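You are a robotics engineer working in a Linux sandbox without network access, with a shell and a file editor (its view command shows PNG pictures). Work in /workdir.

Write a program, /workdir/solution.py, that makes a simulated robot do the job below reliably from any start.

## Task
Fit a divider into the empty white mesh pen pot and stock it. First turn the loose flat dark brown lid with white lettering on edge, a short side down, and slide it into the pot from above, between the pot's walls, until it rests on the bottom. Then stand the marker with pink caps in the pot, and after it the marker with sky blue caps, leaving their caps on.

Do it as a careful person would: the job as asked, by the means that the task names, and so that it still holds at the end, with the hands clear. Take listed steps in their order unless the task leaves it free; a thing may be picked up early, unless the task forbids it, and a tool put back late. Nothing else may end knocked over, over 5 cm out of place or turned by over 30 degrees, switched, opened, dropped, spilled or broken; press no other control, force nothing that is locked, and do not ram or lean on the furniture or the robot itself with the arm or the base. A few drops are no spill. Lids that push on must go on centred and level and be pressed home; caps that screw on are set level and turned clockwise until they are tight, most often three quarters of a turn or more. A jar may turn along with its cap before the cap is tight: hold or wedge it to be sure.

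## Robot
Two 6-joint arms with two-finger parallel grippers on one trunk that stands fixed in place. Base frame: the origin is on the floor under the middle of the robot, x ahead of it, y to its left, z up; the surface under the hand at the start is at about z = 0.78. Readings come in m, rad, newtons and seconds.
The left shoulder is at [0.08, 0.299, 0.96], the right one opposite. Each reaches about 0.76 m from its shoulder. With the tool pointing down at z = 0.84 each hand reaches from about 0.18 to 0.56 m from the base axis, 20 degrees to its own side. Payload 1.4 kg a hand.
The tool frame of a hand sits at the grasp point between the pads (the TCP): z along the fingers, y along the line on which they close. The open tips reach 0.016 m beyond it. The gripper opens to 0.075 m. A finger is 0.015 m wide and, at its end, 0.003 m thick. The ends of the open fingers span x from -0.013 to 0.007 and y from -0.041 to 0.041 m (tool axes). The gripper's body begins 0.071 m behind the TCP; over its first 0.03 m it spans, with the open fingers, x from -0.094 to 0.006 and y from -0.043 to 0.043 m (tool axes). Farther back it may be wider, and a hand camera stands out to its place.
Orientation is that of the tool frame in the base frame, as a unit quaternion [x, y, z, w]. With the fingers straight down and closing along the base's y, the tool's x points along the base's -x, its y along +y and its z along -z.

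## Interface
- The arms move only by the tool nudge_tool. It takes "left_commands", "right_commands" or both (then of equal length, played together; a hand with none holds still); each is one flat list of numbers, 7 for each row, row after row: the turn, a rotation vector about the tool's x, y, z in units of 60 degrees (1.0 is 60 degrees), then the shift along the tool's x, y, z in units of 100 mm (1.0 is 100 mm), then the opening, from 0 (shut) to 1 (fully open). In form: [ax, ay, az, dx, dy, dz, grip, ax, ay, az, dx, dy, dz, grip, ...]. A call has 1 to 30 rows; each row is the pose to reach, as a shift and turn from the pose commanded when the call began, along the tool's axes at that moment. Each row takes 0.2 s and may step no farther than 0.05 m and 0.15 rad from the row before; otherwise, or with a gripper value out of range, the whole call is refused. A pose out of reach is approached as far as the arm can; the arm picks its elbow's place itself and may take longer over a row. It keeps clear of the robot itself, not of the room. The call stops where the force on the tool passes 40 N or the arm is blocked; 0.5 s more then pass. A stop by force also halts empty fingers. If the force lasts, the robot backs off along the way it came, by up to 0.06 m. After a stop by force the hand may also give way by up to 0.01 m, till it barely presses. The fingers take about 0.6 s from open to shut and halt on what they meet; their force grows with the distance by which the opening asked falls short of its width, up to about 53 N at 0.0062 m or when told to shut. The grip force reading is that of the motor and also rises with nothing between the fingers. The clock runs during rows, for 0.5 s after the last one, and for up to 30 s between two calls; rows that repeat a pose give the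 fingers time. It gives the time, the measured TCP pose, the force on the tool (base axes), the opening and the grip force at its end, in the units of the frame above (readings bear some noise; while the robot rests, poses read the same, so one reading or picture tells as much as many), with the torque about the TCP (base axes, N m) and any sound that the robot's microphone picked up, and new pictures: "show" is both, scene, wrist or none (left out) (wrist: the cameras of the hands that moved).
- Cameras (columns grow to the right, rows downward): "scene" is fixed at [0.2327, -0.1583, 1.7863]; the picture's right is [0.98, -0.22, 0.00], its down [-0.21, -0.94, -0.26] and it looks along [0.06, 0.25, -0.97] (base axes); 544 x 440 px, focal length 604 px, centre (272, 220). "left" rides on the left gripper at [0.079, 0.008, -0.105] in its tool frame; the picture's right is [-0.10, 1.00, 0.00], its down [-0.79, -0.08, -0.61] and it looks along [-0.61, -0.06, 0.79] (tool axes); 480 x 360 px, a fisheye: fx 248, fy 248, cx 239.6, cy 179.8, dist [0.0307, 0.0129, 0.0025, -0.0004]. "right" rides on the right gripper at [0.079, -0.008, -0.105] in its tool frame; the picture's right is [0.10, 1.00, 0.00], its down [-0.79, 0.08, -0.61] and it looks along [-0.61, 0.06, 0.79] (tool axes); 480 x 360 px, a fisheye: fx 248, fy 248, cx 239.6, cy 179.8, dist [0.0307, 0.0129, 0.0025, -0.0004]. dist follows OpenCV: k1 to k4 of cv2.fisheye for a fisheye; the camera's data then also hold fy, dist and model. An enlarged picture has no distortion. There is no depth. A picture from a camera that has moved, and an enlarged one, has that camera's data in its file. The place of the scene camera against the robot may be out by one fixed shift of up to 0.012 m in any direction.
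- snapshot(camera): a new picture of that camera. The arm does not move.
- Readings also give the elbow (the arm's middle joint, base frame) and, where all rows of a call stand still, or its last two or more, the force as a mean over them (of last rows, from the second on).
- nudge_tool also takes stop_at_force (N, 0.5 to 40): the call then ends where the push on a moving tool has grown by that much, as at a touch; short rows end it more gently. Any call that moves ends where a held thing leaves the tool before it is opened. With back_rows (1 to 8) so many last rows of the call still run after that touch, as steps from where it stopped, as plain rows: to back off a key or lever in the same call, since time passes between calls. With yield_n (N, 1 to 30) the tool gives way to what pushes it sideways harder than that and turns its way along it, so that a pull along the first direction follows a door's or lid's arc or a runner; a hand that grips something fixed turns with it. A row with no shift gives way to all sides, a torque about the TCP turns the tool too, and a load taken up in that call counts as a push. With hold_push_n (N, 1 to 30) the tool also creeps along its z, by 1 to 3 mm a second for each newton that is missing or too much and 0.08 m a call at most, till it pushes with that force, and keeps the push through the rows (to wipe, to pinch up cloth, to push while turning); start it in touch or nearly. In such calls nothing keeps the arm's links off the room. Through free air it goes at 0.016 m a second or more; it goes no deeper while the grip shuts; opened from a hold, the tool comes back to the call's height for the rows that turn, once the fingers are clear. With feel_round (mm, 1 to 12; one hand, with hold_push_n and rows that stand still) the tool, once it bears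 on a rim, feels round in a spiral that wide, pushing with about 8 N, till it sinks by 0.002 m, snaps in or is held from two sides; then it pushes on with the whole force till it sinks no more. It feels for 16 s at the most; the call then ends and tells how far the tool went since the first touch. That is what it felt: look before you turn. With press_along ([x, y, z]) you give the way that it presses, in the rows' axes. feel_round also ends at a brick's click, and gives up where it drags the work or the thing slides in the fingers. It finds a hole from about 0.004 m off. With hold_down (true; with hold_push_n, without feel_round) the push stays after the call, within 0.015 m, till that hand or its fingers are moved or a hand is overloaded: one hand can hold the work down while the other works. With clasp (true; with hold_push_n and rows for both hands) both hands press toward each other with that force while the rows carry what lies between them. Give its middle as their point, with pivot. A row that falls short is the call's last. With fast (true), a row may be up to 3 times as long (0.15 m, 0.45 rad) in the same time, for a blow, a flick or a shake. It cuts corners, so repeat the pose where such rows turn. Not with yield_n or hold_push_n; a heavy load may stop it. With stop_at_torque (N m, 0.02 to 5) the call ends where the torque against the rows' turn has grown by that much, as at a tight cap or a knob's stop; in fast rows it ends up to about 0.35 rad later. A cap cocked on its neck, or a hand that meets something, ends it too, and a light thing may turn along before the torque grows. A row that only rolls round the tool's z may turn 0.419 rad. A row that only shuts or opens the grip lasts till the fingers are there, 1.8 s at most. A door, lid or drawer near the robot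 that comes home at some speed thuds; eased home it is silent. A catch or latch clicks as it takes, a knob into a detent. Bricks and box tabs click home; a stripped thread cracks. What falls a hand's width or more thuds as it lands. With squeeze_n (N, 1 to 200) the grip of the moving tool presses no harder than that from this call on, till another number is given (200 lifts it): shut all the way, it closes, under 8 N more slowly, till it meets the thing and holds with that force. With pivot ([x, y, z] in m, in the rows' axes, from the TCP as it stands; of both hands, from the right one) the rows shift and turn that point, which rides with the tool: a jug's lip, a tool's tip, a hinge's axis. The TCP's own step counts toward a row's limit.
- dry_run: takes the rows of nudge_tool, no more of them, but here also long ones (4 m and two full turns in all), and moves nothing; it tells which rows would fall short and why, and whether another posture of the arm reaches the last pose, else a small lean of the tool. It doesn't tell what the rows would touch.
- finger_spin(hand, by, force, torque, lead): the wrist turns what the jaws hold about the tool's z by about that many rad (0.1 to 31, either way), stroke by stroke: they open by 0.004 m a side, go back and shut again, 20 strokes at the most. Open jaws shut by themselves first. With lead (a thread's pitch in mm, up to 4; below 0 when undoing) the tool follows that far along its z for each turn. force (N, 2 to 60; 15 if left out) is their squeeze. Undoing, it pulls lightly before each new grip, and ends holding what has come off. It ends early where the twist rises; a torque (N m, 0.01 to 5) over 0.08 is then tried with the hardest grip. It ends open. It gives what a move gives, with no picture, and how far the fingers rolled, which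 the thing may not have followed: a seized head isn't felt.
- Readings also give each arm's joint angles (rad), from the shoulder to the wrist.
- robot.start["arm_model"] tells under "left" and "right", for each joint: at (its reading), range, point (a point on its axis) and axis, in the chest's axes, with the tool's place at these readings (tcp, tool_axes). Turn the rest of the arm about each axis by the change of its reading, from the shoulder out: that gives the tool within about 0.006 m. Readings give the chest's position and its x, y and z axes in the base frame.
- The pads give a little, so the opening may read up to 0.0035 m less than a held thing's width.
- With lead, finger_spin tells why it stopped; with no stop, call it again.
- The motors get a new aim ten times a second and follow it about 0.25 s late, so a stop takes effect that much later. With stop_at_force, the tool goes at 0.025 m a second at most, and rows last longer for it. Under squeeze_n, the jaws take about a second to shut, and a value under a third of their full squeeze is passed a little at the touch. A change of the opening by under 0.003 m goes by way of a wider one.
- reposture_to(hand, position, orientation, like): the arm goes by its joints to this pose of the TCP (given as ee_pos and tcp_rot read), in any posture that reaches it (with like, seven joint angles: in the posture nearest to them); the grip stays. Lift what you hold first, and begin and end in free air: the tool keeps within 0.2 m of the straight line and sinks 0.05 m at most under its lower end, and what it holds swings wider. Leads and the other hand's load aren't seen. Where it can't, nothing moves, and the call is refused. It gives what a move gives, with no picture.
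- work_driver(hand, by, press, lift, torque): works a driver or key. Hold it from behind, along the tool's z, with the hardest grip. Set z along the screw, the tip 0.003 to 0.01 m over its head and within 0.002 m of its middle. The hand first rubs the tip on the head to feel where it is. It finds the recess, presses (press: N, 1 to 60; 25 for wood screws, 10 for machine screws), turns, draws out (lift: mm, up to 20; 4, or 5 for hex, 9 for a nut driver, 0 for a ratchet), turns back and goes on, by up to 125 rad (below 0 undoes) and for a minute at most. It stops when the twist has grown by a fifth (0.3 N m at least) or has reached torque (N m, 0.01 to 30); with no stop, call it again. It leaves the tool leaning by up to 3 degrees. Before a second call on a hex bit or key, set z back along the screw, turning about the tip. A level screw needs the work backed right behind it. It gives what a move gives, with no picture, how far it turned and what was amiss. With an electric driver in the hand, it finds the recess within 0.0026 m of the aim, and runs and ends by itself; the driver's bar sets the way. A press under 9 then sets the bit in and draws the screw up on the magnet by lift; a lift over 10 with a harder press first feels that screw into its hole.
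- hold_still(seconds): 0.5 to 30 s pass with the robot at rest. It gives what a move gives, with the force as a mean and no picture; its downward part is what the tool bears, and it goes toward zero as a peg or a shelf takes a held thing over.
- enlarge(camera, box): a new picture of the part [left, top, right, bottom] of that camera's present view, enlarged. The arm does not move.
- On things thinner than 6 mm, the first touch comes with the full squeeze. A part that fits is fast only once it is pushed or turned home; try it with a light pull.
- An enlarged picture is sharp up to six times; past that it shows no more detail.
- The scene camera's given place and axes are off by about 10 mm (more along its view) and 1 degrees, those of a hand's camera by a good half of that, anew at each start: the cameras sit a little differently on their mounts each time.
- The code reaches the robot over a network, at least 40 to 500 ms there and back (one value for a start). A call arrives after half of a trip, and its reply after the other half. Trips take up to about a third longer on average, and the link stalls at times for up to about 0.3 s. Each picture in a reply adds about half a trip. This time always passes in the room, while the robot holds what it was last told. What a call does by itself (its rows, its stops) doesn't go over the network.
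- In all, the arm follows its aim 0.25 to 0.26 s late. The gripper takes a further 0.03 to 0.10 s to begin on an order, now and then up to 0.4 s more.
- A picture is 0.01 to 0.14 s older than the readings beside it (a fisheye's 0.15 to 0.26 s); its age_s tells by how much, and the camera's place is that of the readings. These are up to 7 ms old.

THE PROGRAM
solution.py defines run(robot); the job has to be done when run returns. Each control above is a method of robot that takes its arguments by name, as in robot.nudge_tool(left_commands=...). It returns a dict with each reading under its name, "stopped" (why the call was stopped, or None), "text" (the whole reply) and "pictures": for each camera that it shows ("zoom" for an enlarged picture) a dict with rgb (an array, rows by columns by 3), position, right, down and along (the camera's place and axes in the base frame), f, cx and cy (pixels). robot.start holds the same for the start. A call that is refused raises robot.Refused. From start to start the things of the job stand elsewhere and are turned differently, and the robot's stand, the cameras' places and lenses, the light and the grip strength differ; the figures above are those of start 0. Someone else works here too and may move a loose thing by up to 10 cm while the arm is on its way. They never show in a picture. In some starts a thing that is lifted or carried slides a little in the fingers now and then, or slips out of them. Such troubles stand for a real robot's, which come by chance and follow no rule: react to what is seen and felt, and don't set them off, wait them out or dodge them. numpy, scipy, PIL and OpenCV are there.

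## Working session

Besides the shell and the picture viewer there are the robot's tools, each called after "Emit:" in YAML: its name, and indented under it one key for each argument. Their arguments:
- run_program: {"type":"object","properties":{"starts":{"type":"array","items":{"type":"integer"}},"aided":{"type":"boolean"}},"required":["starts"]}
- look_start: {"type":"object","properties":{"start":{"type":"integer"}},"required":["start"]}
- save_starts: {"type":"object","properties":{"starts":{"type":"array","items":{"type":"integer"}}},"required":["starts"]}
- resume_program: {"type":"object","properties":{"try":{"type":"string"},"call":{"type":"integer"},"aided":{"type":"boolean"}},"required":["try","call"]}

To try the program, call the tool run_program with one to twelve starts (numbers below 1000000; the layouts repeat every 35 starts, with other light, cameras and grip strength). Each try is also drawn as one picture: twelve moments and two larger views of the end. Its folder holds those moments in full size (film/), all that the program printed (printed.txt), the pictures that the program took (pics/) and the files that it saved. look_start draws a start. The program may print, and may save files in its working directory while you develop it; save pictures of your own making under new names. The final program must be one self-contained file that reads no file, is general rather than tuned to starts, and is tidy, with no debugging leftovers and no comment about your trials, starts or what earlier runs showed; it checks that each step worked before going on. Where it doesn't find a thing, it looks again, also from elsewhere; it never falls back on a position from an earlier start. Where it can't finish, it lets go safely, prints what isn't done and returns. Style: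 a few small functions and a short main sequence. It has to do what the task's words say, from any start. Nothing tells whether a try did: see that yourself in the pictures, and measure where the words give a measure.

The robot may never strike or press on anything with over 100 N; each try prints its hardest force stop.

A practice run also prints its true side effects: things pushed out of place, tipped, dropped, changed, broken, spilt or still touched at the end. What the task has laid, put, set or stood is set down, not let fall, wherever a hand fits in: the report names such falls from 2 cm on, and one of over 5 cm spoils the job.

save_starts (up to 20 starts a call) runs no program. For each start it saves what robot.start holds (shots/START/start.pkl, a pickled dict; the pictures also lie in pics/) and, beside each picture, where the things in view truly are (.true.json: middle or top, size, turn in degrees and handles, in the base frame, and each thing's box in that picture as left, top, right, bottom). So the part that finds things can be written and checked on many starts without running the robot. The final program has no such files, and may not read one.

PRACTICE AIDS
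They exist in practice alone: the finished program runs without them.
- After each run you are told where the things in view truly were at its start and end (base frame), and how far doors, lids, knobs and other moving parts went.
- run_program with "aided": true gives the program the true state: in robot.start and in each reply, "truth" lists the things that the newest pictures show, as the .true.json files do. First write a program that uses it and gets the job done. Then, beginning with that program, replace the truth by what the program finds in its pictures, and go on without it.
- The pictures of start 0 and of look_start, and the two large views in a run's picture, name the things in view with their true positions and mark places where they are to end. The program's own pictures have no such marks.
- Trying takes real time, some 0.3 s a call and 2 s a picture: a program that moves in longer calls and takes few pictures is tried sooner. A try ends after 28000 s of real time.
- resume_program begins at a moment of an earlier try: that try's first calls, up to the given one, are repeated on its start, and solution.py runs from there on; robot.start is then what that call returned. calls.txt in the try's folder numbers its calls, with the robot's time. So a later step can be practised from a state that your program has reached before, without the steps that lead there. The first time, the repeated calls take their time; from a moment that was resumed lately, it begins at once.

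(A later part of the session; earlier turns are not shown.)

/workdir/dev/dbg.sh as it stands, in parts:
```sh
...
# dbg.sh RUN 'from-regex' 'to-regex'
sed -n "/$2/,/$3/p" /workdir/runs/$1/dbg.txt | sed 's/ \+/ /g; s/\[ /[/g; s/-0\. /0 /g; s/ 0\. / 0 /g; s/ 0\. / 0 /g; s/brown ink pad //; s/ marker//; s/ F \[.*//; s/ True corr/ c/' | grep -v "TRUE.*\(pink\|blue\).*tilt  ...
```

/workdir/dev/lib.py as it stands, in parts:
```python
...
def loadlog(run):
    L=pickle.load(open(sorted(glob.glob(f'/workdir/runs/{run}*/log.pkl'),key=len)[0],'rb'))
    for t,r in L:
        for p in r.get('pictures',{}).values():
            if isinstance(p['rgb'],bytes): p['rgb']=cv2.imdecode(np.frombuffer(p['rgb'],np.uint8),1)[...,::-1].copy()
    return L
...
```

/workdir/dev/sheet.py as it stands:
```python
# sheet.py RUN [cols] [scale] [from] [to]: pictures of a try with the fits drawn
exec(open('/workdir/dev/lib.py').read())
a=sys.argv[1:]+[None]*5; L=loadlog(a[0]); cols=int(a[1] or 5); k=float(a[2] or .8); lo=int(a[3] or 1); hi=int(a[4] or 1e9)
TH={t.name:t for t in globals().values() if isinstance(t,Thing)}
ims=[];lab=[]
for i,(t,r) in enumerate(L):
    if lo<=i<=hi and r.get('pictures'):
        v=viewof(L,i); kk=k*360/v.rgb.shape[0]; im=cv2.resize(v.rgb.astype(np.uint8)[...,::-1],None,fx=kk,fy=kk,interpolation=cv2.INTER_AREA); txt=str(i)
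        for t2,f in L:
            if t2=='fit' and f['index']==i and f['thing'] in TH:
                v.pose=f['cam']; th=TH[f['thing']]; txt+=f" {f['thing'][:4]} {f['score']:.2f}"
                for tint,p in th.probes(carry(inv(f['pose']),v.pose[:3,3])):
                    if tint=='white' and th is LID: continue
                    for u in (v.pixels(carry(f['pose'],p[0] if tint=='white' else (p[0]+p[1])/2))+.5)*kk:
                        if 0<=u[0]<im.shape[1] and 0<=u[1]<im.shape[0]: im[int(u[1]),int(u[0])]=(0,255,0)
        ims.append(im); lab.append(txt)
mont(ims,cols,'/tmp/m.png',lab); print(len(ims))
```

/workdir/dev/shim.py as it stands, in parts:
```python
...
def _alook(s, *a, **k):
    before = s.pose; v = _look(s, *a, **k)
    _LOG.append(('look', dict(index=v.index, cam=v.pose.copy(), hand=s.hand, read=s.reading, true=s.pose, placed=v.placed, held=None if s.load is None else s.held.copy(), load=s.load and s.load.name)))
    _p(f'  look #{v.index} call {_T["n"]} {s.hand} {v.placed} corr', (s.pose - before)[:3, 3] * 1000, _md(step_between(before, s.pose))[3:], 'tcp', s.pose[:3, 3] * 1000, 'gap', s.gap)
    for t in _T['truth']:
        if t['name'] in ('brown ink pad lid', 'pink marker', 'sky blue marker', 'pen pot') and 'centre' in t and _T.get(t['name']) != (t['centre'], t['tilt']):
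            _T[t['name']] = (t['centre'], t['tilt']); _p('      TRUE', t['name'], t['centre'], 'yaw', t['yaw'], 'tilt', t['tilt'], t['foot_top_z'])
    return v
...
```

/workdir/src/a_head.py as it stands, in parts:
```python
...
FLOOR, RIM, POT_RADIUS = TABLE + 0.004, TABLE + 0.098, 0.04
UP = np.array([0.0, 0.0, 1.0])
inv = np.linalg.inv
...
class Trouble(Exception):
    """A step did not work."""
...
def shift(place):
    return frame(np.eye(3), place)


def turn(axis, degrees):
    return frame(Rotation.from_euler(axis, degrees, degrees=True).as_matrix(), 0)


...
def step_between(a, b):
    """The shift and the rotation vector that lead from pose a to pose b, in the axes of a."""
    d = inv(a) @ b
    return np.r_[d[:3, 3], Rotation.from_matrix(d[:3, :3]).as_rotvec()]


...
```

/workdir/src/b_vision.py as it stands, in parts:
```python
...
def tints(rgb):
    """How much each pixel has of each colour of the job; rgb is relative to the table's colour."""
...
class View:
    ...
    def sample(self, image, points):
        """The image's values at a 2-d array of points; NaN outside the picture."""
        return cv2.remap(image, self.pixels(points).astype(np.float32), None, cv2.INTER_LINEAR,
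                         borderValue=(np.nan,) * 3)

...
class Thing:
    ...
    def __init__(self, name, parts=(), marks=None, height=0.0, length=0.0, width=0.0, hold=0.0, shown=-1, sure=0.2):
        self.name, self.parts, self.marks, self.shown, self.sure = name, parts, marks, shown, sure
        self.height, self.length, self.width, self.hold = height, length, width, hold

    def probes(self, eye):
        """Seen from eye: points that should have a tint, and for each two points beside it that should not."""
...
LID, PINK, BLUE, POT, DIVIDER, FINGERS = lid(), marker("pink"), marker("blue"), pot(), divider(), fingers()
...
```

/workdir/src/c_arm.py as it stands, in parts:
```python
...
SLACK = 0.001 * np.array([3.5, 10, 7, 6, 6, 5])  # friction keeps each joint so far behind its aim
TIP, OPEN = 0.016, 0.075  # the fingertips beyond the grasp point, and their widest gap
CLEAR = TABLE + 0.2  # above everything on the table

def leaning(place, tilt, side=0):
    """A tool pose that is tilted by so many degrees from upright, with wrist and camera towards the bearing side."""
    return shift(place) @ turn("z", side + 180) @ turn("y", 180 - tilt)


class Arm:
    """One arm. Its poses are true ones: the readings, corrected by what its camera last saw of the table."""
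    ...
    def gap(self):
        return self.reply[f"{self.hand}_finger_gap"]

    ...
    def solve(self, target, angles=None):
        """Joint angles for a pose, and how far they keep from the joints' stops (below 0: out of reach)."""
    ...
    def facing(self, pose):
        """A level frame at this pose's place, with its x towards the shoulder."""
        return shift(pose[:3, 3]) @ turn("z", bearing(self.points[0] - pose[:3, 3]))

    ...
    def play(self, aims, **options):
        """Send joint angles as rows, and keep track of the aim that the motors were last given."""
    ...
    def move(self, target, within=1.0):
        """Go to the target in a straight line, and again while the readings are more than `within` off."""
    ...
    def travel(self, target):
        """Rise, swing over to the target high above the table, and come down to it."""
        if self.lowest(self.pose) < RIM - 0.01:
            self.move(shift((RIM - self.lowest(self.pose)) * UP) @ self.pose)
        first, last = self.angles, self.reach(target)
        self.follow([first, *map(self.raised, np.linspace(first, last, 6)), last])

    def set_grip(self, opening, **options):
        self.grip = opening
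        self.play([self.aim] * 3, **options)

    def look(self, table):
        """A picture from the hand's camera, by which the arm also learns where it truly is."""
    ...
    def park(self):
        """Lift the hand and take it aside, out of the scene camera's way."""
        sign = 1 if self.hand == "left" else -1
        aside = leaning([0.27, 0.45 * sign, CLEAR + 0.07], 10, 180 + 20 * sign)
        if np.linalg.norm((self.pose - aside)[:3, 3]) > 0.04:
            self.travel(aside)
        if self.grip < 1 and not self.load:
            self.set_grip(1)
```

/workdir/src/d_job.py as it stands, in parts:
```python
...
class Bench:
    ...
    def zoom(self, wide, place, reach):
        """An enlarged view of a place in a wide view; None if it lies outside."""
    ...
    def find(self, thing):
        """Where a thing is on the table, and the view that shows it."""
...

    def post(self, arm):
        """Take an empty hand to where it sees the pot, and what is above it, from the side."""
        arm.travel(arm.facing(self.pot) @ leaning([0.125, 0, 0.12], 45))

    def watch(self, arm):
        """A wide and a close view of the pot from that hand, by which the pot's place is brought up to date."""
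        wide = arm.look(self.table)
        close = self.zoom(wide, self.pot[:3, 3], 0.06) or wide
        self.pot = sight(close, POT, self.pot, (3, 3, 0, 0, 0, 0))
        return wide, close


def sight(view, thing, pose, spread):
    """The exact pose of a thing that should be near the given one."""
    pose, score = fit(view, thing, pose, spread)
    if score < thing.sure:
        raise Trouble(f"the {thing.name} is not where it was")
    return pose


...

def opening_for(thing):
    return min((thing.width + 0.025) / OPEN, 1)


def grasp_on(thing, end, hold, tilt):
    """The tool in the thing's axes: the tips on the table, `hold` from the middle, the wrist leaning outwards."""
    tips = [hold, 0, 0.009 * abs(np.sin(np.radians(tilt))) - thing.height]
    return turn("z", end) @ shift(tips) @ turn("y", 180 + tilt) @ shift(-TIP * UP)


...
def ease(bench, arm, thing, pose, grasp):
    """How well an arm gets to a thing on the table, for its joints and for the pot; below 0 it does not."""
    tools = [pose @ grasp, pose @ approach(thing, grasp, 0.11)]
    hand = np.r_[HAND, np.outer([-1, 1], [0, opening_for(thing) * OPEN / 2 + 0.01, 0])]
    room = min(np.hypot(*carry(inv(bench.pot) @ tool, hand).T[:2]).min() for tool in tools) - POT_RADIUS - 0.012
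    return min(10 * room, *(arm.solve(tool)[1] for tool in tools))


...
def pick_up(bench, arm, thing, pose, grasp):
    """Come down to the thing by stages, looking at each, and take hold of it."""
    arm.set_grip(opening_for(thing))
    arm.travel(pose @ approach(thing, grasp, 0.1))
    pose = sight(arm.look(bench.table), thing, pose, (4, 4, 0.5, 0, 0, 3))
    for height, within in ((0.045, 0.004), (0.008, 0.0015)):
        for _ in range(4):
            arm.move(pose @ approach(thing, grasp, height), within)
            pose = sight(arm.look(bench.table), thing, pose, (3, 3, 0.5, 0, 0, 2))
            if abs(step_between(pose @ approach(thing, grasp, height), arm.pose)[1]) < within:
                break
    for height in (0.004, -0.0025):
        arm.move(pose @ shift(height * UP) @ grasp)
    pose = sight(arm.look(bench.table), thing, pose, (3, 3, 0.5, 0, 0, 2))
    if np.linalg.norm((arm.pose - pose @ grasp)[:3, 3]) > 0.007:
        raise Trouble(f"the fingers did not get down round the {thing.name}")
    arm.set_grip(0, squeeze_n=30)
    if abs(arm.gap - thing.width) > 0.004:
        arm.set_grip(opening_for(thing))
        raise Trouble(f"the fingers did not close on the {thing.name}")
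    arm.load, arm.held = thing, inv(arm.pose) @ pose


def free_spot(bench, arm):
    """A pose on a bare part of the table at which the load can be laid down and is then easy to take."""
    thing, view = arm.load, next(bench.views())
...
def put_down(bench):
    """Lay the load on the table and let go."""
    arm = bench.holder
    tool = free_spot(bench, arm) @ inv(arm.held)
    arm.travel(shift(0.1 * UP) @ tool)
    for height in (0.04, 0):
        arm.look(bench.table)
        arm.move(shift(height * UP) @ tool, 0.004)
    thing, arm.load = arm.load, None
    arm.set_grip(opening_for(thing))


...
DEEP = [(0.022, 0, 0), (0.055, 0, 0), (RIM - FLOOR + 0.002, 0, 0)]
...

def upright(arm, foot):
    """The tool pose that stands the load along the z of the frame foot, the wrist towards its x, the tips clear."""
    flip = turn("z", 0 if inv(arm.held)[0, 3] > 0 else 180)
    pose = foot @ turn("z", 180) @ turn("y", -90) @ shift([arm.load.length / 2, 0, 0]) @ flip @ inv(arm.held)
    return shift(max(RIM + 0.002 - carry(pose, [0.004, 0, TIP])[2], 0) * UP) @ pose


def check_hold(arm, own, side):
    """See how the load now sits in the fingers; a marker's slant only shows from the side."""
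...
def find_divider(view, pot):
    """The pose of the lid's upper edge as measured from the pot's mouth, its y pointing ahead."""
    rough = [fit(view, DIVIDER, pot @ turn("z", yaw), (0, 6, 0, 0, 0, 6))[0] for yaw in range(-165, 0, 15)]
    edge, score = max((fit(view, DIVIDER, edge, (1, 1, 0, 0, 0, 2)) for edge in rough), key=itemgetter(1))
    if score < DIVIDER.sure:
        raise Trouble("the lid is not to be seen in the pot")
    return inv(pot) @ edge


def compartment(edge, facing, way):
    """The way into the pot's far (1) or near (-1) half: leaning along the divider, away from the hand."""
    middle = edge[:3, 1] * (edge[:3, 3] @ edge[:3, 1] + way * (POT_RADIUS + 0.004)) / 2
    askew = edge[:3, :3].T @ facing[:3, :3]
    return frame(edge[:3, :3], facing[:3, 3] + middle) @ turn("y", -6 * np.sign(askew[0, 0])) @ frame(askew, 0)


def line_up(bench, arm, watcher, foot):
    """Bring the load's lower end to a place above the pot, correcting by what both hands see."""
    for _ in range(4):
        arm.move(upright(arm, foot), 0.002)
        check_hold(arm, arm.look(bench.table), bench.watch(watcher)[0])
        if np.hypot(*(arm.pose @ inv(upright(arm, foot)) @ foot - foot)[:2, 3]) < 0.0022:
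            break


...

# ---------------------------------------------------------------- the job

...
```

```bash
cd /workdir && f(){ sed 's/ \+/ /g; s/\[ /[/g; s/ True corr/ c/; s/ gap.*//; s/brown ink pad //; s/ marker//; s/-0\. /0 /g; s/ 0\. / 0 /g; s/ 0\. / 0 /g' runs/012_start8/dbg.txt | sed -n "$1p" | cut -c1-125; }; f 56,64; f 79,85 | grep div; f 100,106 | grep div; f 183,223; python dev/sheet.py 012_start8 6 0.62 288 345
```

```text
 fit pot #85 0.60 moved [-0.2 -0.3 0 0 0 0 ] at [397.8 43.7 878. ]
 look #89 call 63 right c [1.4 0.7 1.5] [0.2 -0.1 -0.2] tcp [310.7 -45.3 998. ]
 TRUE lid [0.422, 0.054, 0.831] yaw -131.0 tilt 90 [0.784, 0.878]
 TRUE pen pot [0.422, 0.054, 0.829] yaw -9.0 tilt 0 [0.78, 0.878]
 fit pot #91 0.34 moved [-1.1 -0.3 0 0 0 0 ] at [396.7 43.4 878. ]
 divider #85 0.70 [0.1 0.8 0 0 0 -45.3]
 divider #91 0.68 [-1.1 0.5 0 0 0 135.3]
 -> False
 fit pot #98 0.60 moved [-0.2 -0.3 0 0 0 0 ] at [397.8 43.7 878. ]
 divider #132 0.71 [0.2 1. 0 0 0 -44.7]
 divider #138 0.67 [-1.3 0.3 0 0 0 139. ]
 divider #179 0.70 [0.2 0.9 0 0 0 -44.8]
 divider #185 0.65 [-1.5 -0.3 0 0 0 -42.9]
== put_in call 204
 move left t=616.4 calls 1 left [-1.5 -0.6 -2.3] [-0.5 0.1 -0.2] F [0.3, -0.9, -2.8]
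 look #315 call 209 left c [3.2 9.7 -9. ] [0.5 2.3 0.6] tcp [389.9 61.5 1074. ]
 TRUE sky blue [0.424, 0.063, 1.049] yaw -129.0 tilt 4 [0.99, 1.109]
 look #319 call 212 right c [-2. -10.3 11.8] [-0.1 0 0 ] tcp [308.2 -56.9 1008.5]
 TRUE sky blue [0.425, 0.063, 1.05] yaw -129.0 tilt 4 [0.99, 1.109]
 fit pot #321 0.36 moved [-1.3 0.2 0 0 0 0 ] at [396.6 43.6 878. ]
 fit blue #315 0.16 moved [0. -0.1 0 0 0 -0.2] at [398.7 54.5 1033. ]
 fit blue #319 0.29 moved [2.4 0 0.5 0 -0.9 0 ] at [398.4 54.8 1035.4]
 divider #321 0.48 [2. 3.6 0 0 0 -42.6]
 move left t=655.4 calls 1 left [-0.9 1.3 -1.8] [0. 0.3 0.3] F [-2.3, 3.7, -3.4]
 move left t=658.1 calls 1 left [0.4 0.9 -1.5] [-0.1 0.4 0.1] F [0.9, -0.9, 0.5]
 look #328 call 216 left c [0.5 -0.8 1.1] [0.2 0.1 0.3] tcp [384.5 27.4 1009.8]
 TRUE sky blue [0.417, 0.031, 0.984] yaw -128.0 tilt 8 [0.924, 1.043]
 look #330 call 217 right c [-0.1 0.1 0.1] [0. -0.1 0 ] tcp [308. -56.8 1008.6]
 TRUE sky blue [0.417, 0.032, 0.984] yaw -128.0 tilt 8 [0.924, 1.043]
 fit pot #332 0.34 moved [-0.4 0.2 0 0 0 0 ] at [396.2 43.8 878. ]
 fit blue #328 0.18 moved [0. -0.1 0 0 0 -0.1] at [390.9 22.6 970.5]
 fit blue #330 0.31 moved [-2. 0 -0.1 0 1.3 0 ] at [390.9 22.7 968.5]
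 move left t=668.4 calls 2 left [-0.9 0.2 0.6] [0.2 0.2 -0.1] F [2.7, -2.1, 1.7]
 look #338 call 221 left c [0.6 0.2 -0.8] [-0.2 0 -0.1] tcp [382.8 28.3 1011.8]
 TRUE sky blue [0.416, 0.032, 0.986] yaw -128.0 tilt 7 [0.927, 1.046]
 look #340 call 222 right c [-0.1 0.1 0 ] [0. 0 0.] tcp [308. -56.8 1008.6]
 fit pot #342 0.34 moved [-0.2 -0.2 0 0 0 0 ] at [396. 43.5 878. ]
 fit blue #338 0.17 moved [0. 0.1 0 0 0 0 ] at [389.9 22.7 970.8]
 fit blue #340 0.32 moved [0.6 0 0.1 0 0 0 ] at [389.9 22.7 971.4]
 move left t=678.5 calls 1 left [-0.4 0.3 -2.9] [-0.2 0.5 0.1] F [-0.3, -0.3, 1.0]
 move left t=679.8 calls 1 left [-0.8 0.9 -1.4] [-0.2 0.5 0.1] F [-0.4, 1.1, 1.6]
 look #348 call 226 left c [-0.9 0.3 0.6] [0 -0.1 -0.1] tcp [378.4 31.5 974.8]
 TRUE sky blue [0.412, 0.035, 0.949] yaw -128.0 tilt 7 [0.89, 1.009]
 move left t=685.2 calls 1 left [-2.4 1.5 -1. ] [-0.1 0.8 -0.1] F [-1.2, -0.3, 2.6]
 look #351 call 228 left c [-0.5 -1.3 -0.6] [0.2 -0.1 0 ] tcp [374.9 32.8 941.1]
 TRUE pink [0.434, 0.031, 0.872] yaw -124.0 tilt 25 [0.816, 0.929]
 TRUE sky blue [0.408, 0.037, 0.916] yaw -128.0 tilt 8 [0.857, 0.976]
 move left t=695.5 calls 3 left [15.5 -13. 35.2] [0.1 -7.6 -0.1] F [-1.7, -0.6, 6.4]
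 look #356 call 232 left c [2.3 -1.1 1.3] [-0.1 -0.2 0.4] tcp [392.4 21.4 938.5]
 TRUE lid [0.454, 0.034, 0.831] yaw 42.0 tilt 87 [0.784, 0.879]
 TRUE pink [0.463, 0.008, 0.873] yaw -122.0 tilt 23 [0.816, 0.93]
 TRUE sky blue [0.428, 0.024, 0.915] yaw -128.0 tilt 1 [0.855, 0.974]
 TRUE pen pot [0.452, 0.032, 0.829] yaw -13.0 tilt 0 [0.78, 0.878]
== TROUBLE in put_in the blue did not go into the pot
13
```

View /tmp/m.png

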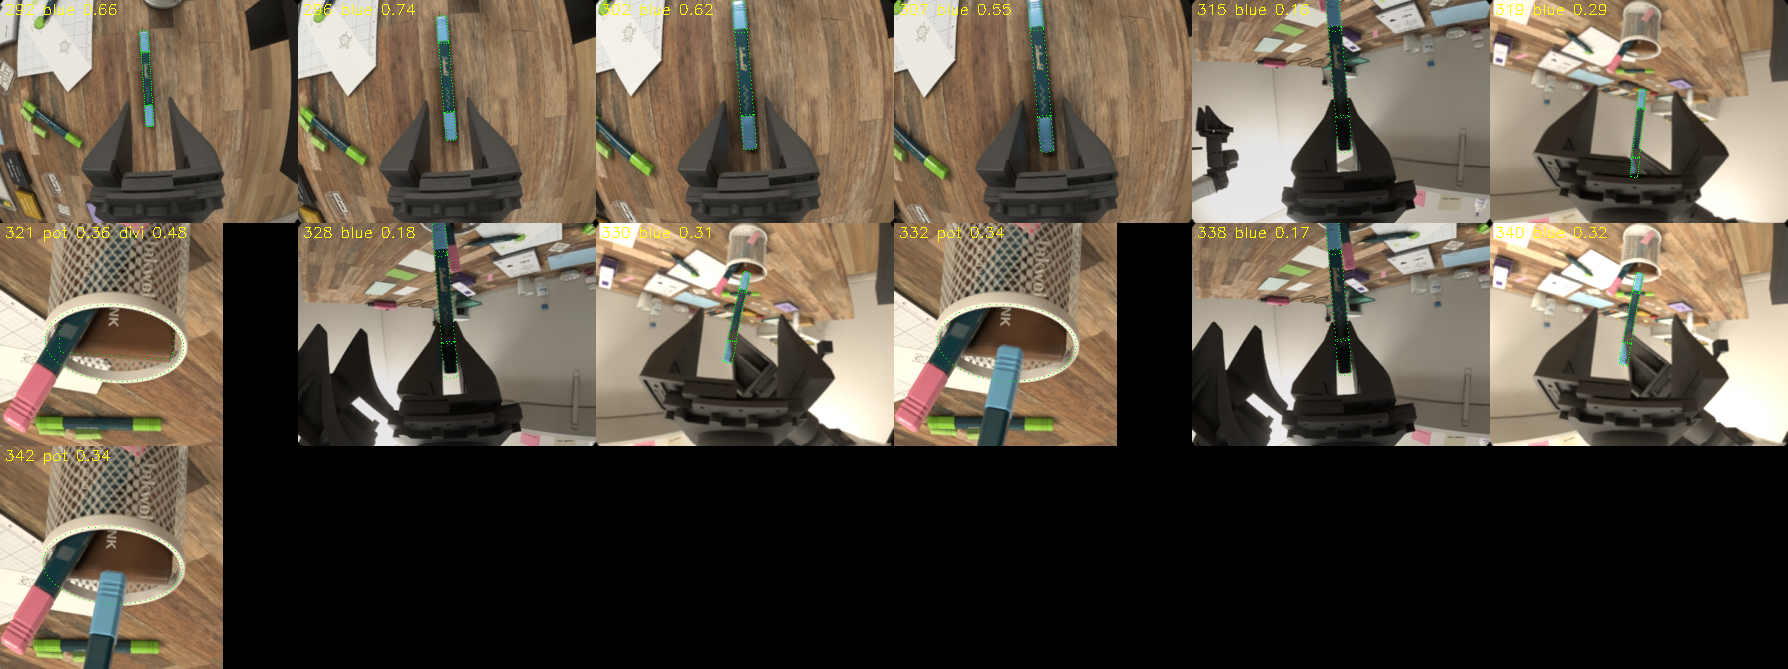

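```bash
cd /workdir && cat > dev/f.sh <<'EOF'
#!/bin/sh
# f.sh RUN 'sed range'
sed 's/ \+/ /g; s/\[ /[/g; s/ True corr/ c/; s/ gap.*//; s/brown ink pad //; s/ marker//; s/-0\. /0 /g; s/ 0\. / 0 /g; s/ 0\. / 0 /g; s/ tcp \[.*//; s/ at \[.*//; s/ call [0-9]*//; s/ F \[.*//' /workdir/runs/$1/dbg.txt | sed -n "$2" | cut -c1-110
EOF
chmod +x dev/f.sh; for r in 4 9; do dev/f.sh 012_start$r '/== put_in/,/== stands/p' | sed '/== stands/q' | grep -v "TRUE \(pink\|sky\)"; done; python dev/sheet.py 012_start9 6 0.6 20 100
```

```text
== put_in
 move right t=65.2 calls 1 left [-2.3 0.4 -2.5] [0.6 0.1 0.4]
 look #48 right c [-3.1 7.9 21.6] [4.6 -4.2 2.8]
 TRUE lid [0.508, 0.025, 1.033] yaw -142.0 tilt 96 [0.985, 1.081]
 look #52 left c [2.5 -7.9 -17.6] [0 -1.5 -1.1]
 TRUE lid [0.507, 0.025, 1.031] yaw -141.0 tilt 96 [0.983, 1.079]
 fit pot #54 0.57 moved [2.5 0 0 0 0 0 ]
 fit lid #48 0.92 moved [-1.8 2.1 -0.9 -0.2 -1.9 -0.6]
 move right t=99.9 calls 1 left [-0.9 -0.1 -0.3] [0.1 0.3 0.1]
 look #58 right c [-2.5 -1.5 -5.3] [0. -0.5 -1.4]
 TRUE lid [0.516, 0.01, 0.936] yaw -55.0 tilt 90 [0.884, 0.989]
 look #60 left c [-0.6 1.9 -1.1] [0.2 -0.1 -0.4]
 fit pot #62 0.40 moved [-2.4 2.1 0 0 0 0 ]
 fit lid #58 0.90 moved [0.1 0 0.1 0 -0.5 -0.1]
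 move right t=109.1 calls 3 left [-0.8 -0.3 -2.2] [0.2 0.4 0.1]
 look #68 right c [0.8 0.1 -0.7] [-0.2 0.2 -0.1]
 TRUE lid [0.519, 0.012, 0.939] yaw -48.0 tilt 89 [0.886, 0.992]
 look #70 left c [0.7 -2.5 1.1] [-0.2 0.1 0.4]
 TRUE lid [0.519, 0.011, 0.939] yaw -48.0 tilt 89 [0.886, 0.992]
 fit pot #72 0.41 moved [2.5 -2.9 0 0 0 0 ]
 fit lid #68 0.91 moved [0. 0 0 0 -0.1 0 ]
 move right t=115.8 calls 1 left [-0.8 0.8 2.5] [0.1 0 -0.1]
 move right t=117.1 calls 1 left [-3.1 3. -1.8] [0. 0.4 -0.2]
 move right t=118.4 calls 1 left [-1.3 2.9 1.4] [-0.4 0.4 0 ]
 move right t=122.4 calls 2 left [-0.7 -0.4 -2.5] [-0.1 0.5 0 ]
 look #80 right c [0.4 -0.8 1.1] [0.8 -0.3 1.2]
 TRUE lid [0.515, 0.016, 0.902] yaw 20.0 tilt 89 [0.854, 0.949]
 TRUE pen pot [0.516, 0.016, 0.829] yaw -178.0 tilt 0 [0.78, 0.878]
 move right t=126.7 calls 1 left [-0.4 -1.2 1.3] [0.2 0.1 -0.1]
 look #83 right c [-0.2 0.8 0.5] [0. 0 -0.]
 TRUE lid [0.515, 0.016, 0.872] yaw 62.0 tilt 89 [0.824, 0.919]
 move right t=130.4 calls 1 left [-0.1 0.2 0.6] [0. 0.1 0 ]
 look #86 right c [-0.3 0.6 0.1] [-0.1 -0.1 -0.2]
 TRUE lid [0.515, 0.017, 0.85] yaw 60.0 tilt 89 [0.803, 0.897]
 move right t=137.1 calls 1 left [0.4 0.8 0.2] [0 -0.3 0 ]
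== stands_in_pot lid
== put_in
 move right t=67.0 calls 1 left [-1.3 -0.1 -3.8] [0.4 0 0.2]
 look #47 right c [-5.6 -9.7 -23.4] [-2.4 1.4 -0.6]
 TRUE lid [0.463, -0.022, 0.999] yaw 43.0 tilt 87 [0.952, 1.047]
 look #51 left c [-2. 10.4 29.6] [-0.4 -2.9 2.5]
 TRUE lid [0.463, -0.022, 0.999] yaw 43.0 tilt 86 [0.951, 1.046]
 fit pot #53 0.66 moved [1.7 -0.2 0 0 0 0 ]
 fit lid #47 0.90 moved [-0.4 -0.2 0.4 -0.1 -0.9 0 ]
 move right t=101.1 calls 2 left [0.1 -1. -0.3] [-0.2 0.1 0.1]
 look #58 right c [-0.1 8.8 10.6] [1.1 1.4 -0.8]
 TRUE lid [0.476, -0.016, 0.952] yaw -43.0 tilt 87 [0.899, 1.005]
 look #60 left c [0.8 1.3 -1.3] [0.2 0 -0.3]
 fit pot #62 0.58 moved [-1.6 2.1 0 0 0 0 ]
 fit lid #58 0.88 moved [0.1 0 0.2 -0.1 -0.4 0 ]
 move right t=110.2 calls 2 left [-1.1 -0.3 -1.1] [-0.1 0 -0.1]
 look #67 right c [0.3 -0.3 -0.3] [-0.1 0 0.2]
 TRUE lid [0.475, -0.022, 0.941] yaw -50.0 tilt 88 [0.888, 0.994]
 look #69 left c [0.1 0 0.1] [0. 0 0.]
 TRUE lid [0.475, -0.023, 0.941] yaw -50.0 tilt 88 [0.888, 0.994]
 fit pot #71 0.51 moved [0.1 0 0 0 0 0 ]
 fit lid #67 0.88 moved [0. 0 0.1 -0.1 -0.3 0 ]
 move right t=118.1 calls 1 left [0.1 -0.1 -0.1] [0.3 0.2 0 ]
 move right t=119.5 calls 1 left [-2.6 2.4 -1.9] [-0.4 0.2 0 ]
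 move right t=120.8 calls 1 left [-0.7 1.4 0.3] [-0.3 0.2 0.1]
 move right t=123.6 calls 1 left [0.6 -0.6 -1.6] [0.2 0 0.1]
 look #78 right c [1.8 -3.2 0.4] [-0.2 0 -0.4]
 TRUE lid [0.475, -0.021, 0.902] yaw 53.0 tilt 88 [0.854, 0.949]
 TRUE pen pot [0.473, -0.021, 0.829] yaw 3.0 tilt 0 [0.78, 0.878]
 move right t=127.8 calls 1 left [0 -1.6 -0.8] [0.2 0.2 -0.2]
 look #81 right c [0.3 -0.7 0.5] [0.1 0.1 -0.1]
 TRUE lid [0.473, -0.02, 0.87] yaw 55.0 tilt 88 [0.822, 0.917]
 move right t=131.7 calls 1 left [0.5 0 1.7] [0.2 -0.5 -0.2]
 look #84 right c [0.5 -0.3 0.2] [0 0 -0.1]
 TRUE lid [0.474, -0.017, 0.851] yaw 63.0 tilt 89 [0.804, 0.899]
 TRUE pen pot [0.472, -0.019, 0.829] yaw 2.0 tilt 0 [0.78, 0.878]
 move right t=139.0 calls 1 left [1.4 -0.4 -0.7] [0 -0.4 -0.2]
== stands_in_pot lid
22
```

View /tmp/m.png

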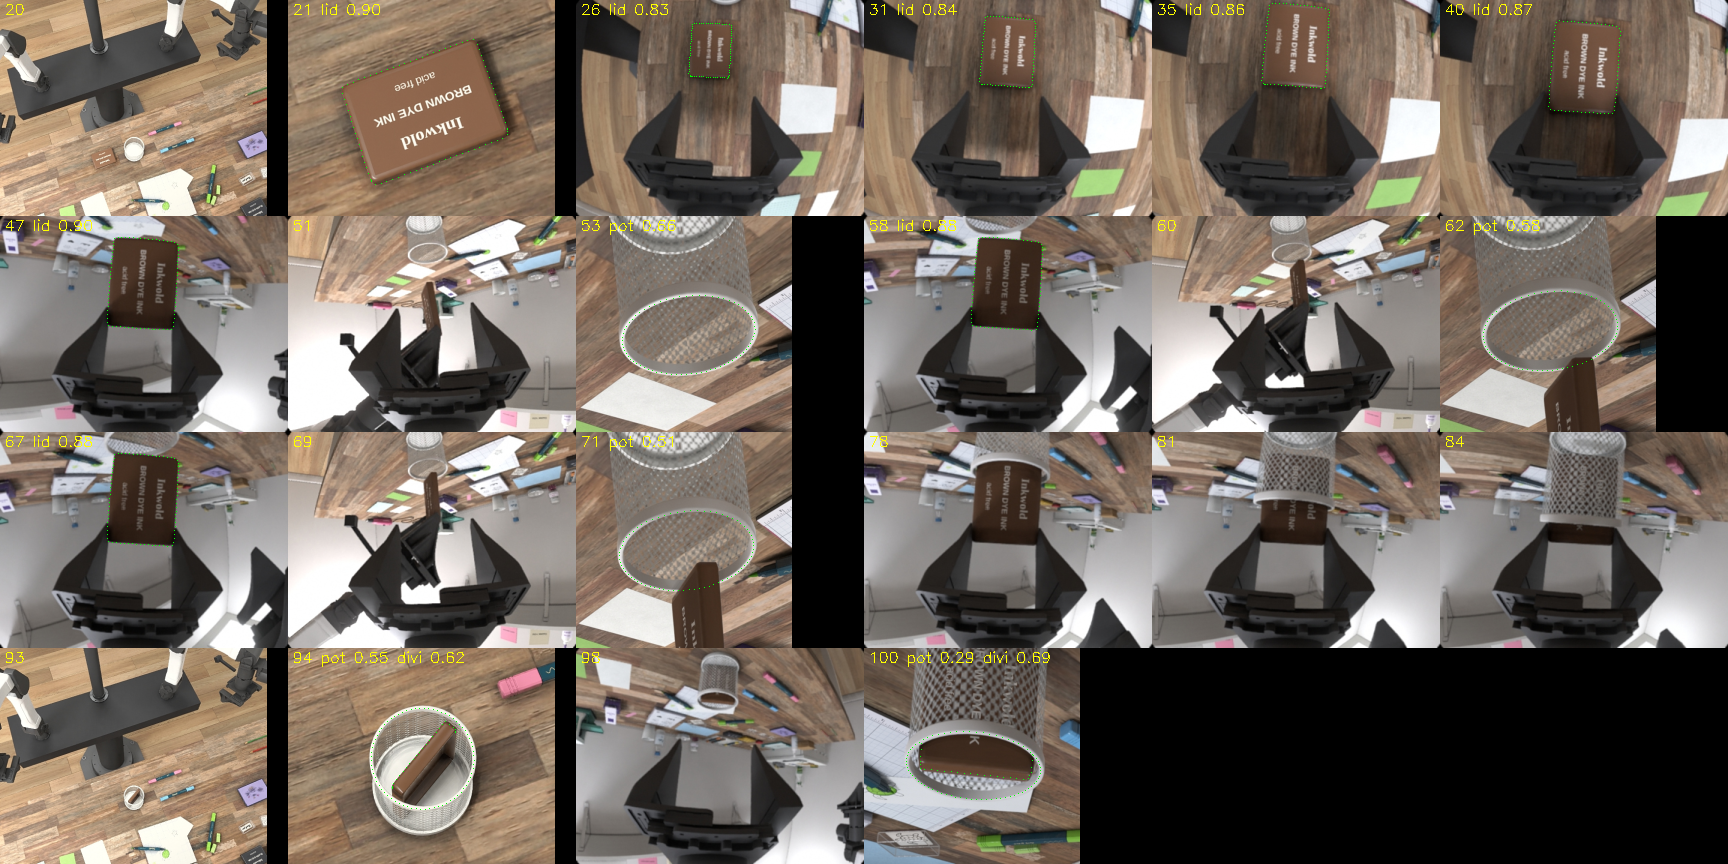

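```bash
cd /workdir && python - <<'EOF'
p='/workdir/src/d_job.py'; s=open(p).read()
def between(a,b,new):
    global s
    i=s.index(a); j=s.index(b,i); s=s[:i]+new+s[j:]
between('    def post(self, arm):','def sight(','''    def post(self, arm):
        """Take a hand to where its camera sees the pot, past its load, and what is above the pot."""
        back = max(0.125, np.linalg.norm(arm.points[0] - self.pot[:3, 3]) - 0.45)
        arm.travel(arm.facing(self.pot) @ leaning([back, 0.125 * bool(arm.load), 0.135], 32))

    def watch(self, arm):
        """The pot's exact pose as that hand sees it, and a wide and a close view."""
        wide = arm.look(self.table)
        close = self.zoom(wide, self.pot[:3, 3], 0.06) or wide
        return sight(close, POT, self.pot, (3, 3, 0, 0, 0, 0)), wide, close


''')
between('DEEP = ','def upright','''DEEP = [(depth, 0, 0) for depth in np.linspace(0.022, RIM - FLOOR + 0.002, 6)]
LID_STAGES = [(-0.05, 0, 0), (-0.018, -0.004, -12), (-0.003, -0.004, -12), (0.001, 0.002, -12), (0.012, 0, -12), *DEEP]
MARKER_STAGES = [(-0.075, 0, 0), (-0.018, 0, 0), (0.006, 0, 0), *DEEP]


''')
s=s.replace('''    return inv(pot) @ edge
''','''    return inv(pot) @ edge @ turn("z", 180 * (edge[0, 1] < 0))
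''')
between('def line_up','# ---------------------------------------------------------------- the job','''def line_up(bench, arm, watcher, foot, within):
    """Bring the load's lower end to a place above the pot, correcting by what both hands see."""
    for _ in range(4):
        arm.move(upright(arm, foot), within)
        check_hold(arm, arm.look(bench.table), bench.watch(watcher)[1])
        if np.hypot(*(arm.pose @ inv(upright(arm, foot)) @ foot - foot)[:2, 3]) < within:
            break


def lower(bench, arm, foot):
    """Take the load on to the next stage, and see that it got there."""
    arm.move(upright(arm, foot))
    if foot[2, 3] < RIM - 0.02:
        arm.look(bench.table)
    if (arm.pose - upright(arm, foot))[2, 3] > 0.009:
        raise Trouble(f"the {arm.load.name} did not go into the pot")


def plan_entry(bench, arm):
    """Look at the pot from the hand with the load; the poses of the load's lower end on its way in."""
    bench.post(arm)
    bench.pot, _, close = bench.watch(arm)
    way_in, stages = arm.facing(bench.pot), LID_STAGES
    if arm.load is not LID:
        way_in = compartment(find_divider(close, bench.pot), way_in, 1 if arm.load is PINK else -1)
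        stages = MARKER_STAGES
    return [way_in @ shift([0, aside, -depth]) @ turn("x", roll) for depth, aside, roll in stages]


def put_in(bench):
    """Turn the load on end, lower it into the pot while the other hand watches, and let go at the bottom."""
    arm, watcher = sorted(bench.arms, key=lambda arm: not arm.load)
    high, low, *inside = plan_entry(bench, arm)
    watcher.offset = arm.offset
    arm.travel(upright(arm, high))
    bench.post(watcher)
    line_up(bench, arm, watcher, high, 0.03)
    line_up(bench, arm, watcher, low, 0.0025)
    for foot in inside:
        lower(bench, arm, foot)
    arm.let_go()
    arm.move(arm.pose @ shift(-0.07 * UP))


def stands_in_pot(bench, thing):
    """Whether two cameras agree that the lid's edge is level with the rim, or that a marker's cap is above it."""
    bench.pot, far = bench.find(POT)
    bench.post(bench.arms[0])
    pot, wide, close = bench.watch(bench.arms[0])
    if thing is LID:
        apart = step_between(find_divider(far, bench.pot), find_divider(close, pot))
        return abs(apart[1]) < 0.012 and abs(np.sin(apart[5])) < 0.25
    above = pot[:3, 3] + np.mgrid[-0.08:0.08:0.003, -0.08:0.08:0.003, 0.02:0.07:0.003].reshape(3, 54, -1).T
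    caps = [view.sample(view.tints[thing.parts[-1][0]], above) > 0.3 for view in (far, wide)]
    return np.sum(np.all(caps, axis=0)) > 40


''')
s=s.replace('''    thing, arm.load = arm.load, None
    arm.set_grip(opening_for(thing))
''','''    arm.let_go()
''')
between('def opening_for','def grasp_on','')
s=s.replace('opening_for(thing) * OPEN / 2','thing.room / 2').replace('opening_for(thing)','thing.room')
s=s.replace('''    if abs(arm.gap - thing.width) > 0.004:
        arm.set_grip(thing.room)
        raise Trouble(f"the fingers did not close on the {thing.name}")
    arm.load, arm.held = thing, inv(arm.pose) @ pose
''','''    arm.load, arm.held = thing, inv(arm.pose) @ pose
    if abs(arm.gap - thing.width) > 0.004:
        arm.let_go()
        raise Trouble(f"the fingers did not close on the {thing.name}")
''')
open(p,'w').write(s)
p='/workdir/src/c_arm.py'; s=open(p).read()
s=s.replace('TIP, OPEN = 0.016, 0.075  # the fingertips beyond the grasp point, and their widest gap\n','')
s=s.replace('''    def set_grip(self, opening, **options):
        self.grip = opening
        self.play([self.aim] * 3, **options)
''','''    def set_grip(self, gap, **options):
        self.grip = gap / OPEN
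        self.play([self.aim] * 3, **options)

    def let_go(self):
        thing, self.load = self.load, None
        self.set_grip(thing.room)
''').replace('self.set_grip(1)','self.set_grip(OPEN)')
open(p,'w').write(s)
p='/workdir/src/a_head.py'; s=open(p).read()
s=s.replace('UP = np.array','TIP, OPEN = 0.016, 0.075  # the fingertips beyond the grasp point, and their widest gap\nUP = np.array',1)
open(p,'w').write(s)
p='/workdir/src/b_vision.py'; s=open(p).read()
s=s.replace('''        self.height, self.length, self.width, self.hold = height, length, width, hold
''','''        self.height, self.length, self.width, self.hold = height, length, width, hold
        self.room = min(width + 0.025, OPEN)  # the gap of the fingers round it
''')
open(p,'w').write(s)
EOF
./build.sh; cat > /tmp/reach.py <<'EOF'
exec(open('/workdir/dev/lib.py').read())
L=loadlog('011_start12')
class R: start=L[0][1]
for hand,sg in(('right',1),('left',-1)):
  a=Arm(R,hand)
  for across in (0,0.125):
    o=''
    for d in (0.28,0.34,0.4,0.46,0.52,0.58,0.64,0.7):
        p=a.points[0]+d*np.array([0.8,0.6*sg,0]); p[2]=RIM
        o+=f'{a.solve(a.facing(shift(p))@leaning([max(.125,np.linalg.norm(a.points[0]-p)-.45),across,0.135],32))[1]:6.2f}'
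    print('post',o)
EOF
python /tmp/reach.py
```

```text
869 solution.py
post   0.35  0.51  0.61  0.66  0.66  0.61  0.61  0.61
post   0.33  0.49  0.58  0.63  0.61  0.55  0.55  0.55
post   0.35  0.51  0.61  0.66  0.66  0.61  0.61  0.61
post   0.33  0.49  0.58  0.62  0.61  0.55  0.55  0.55
```

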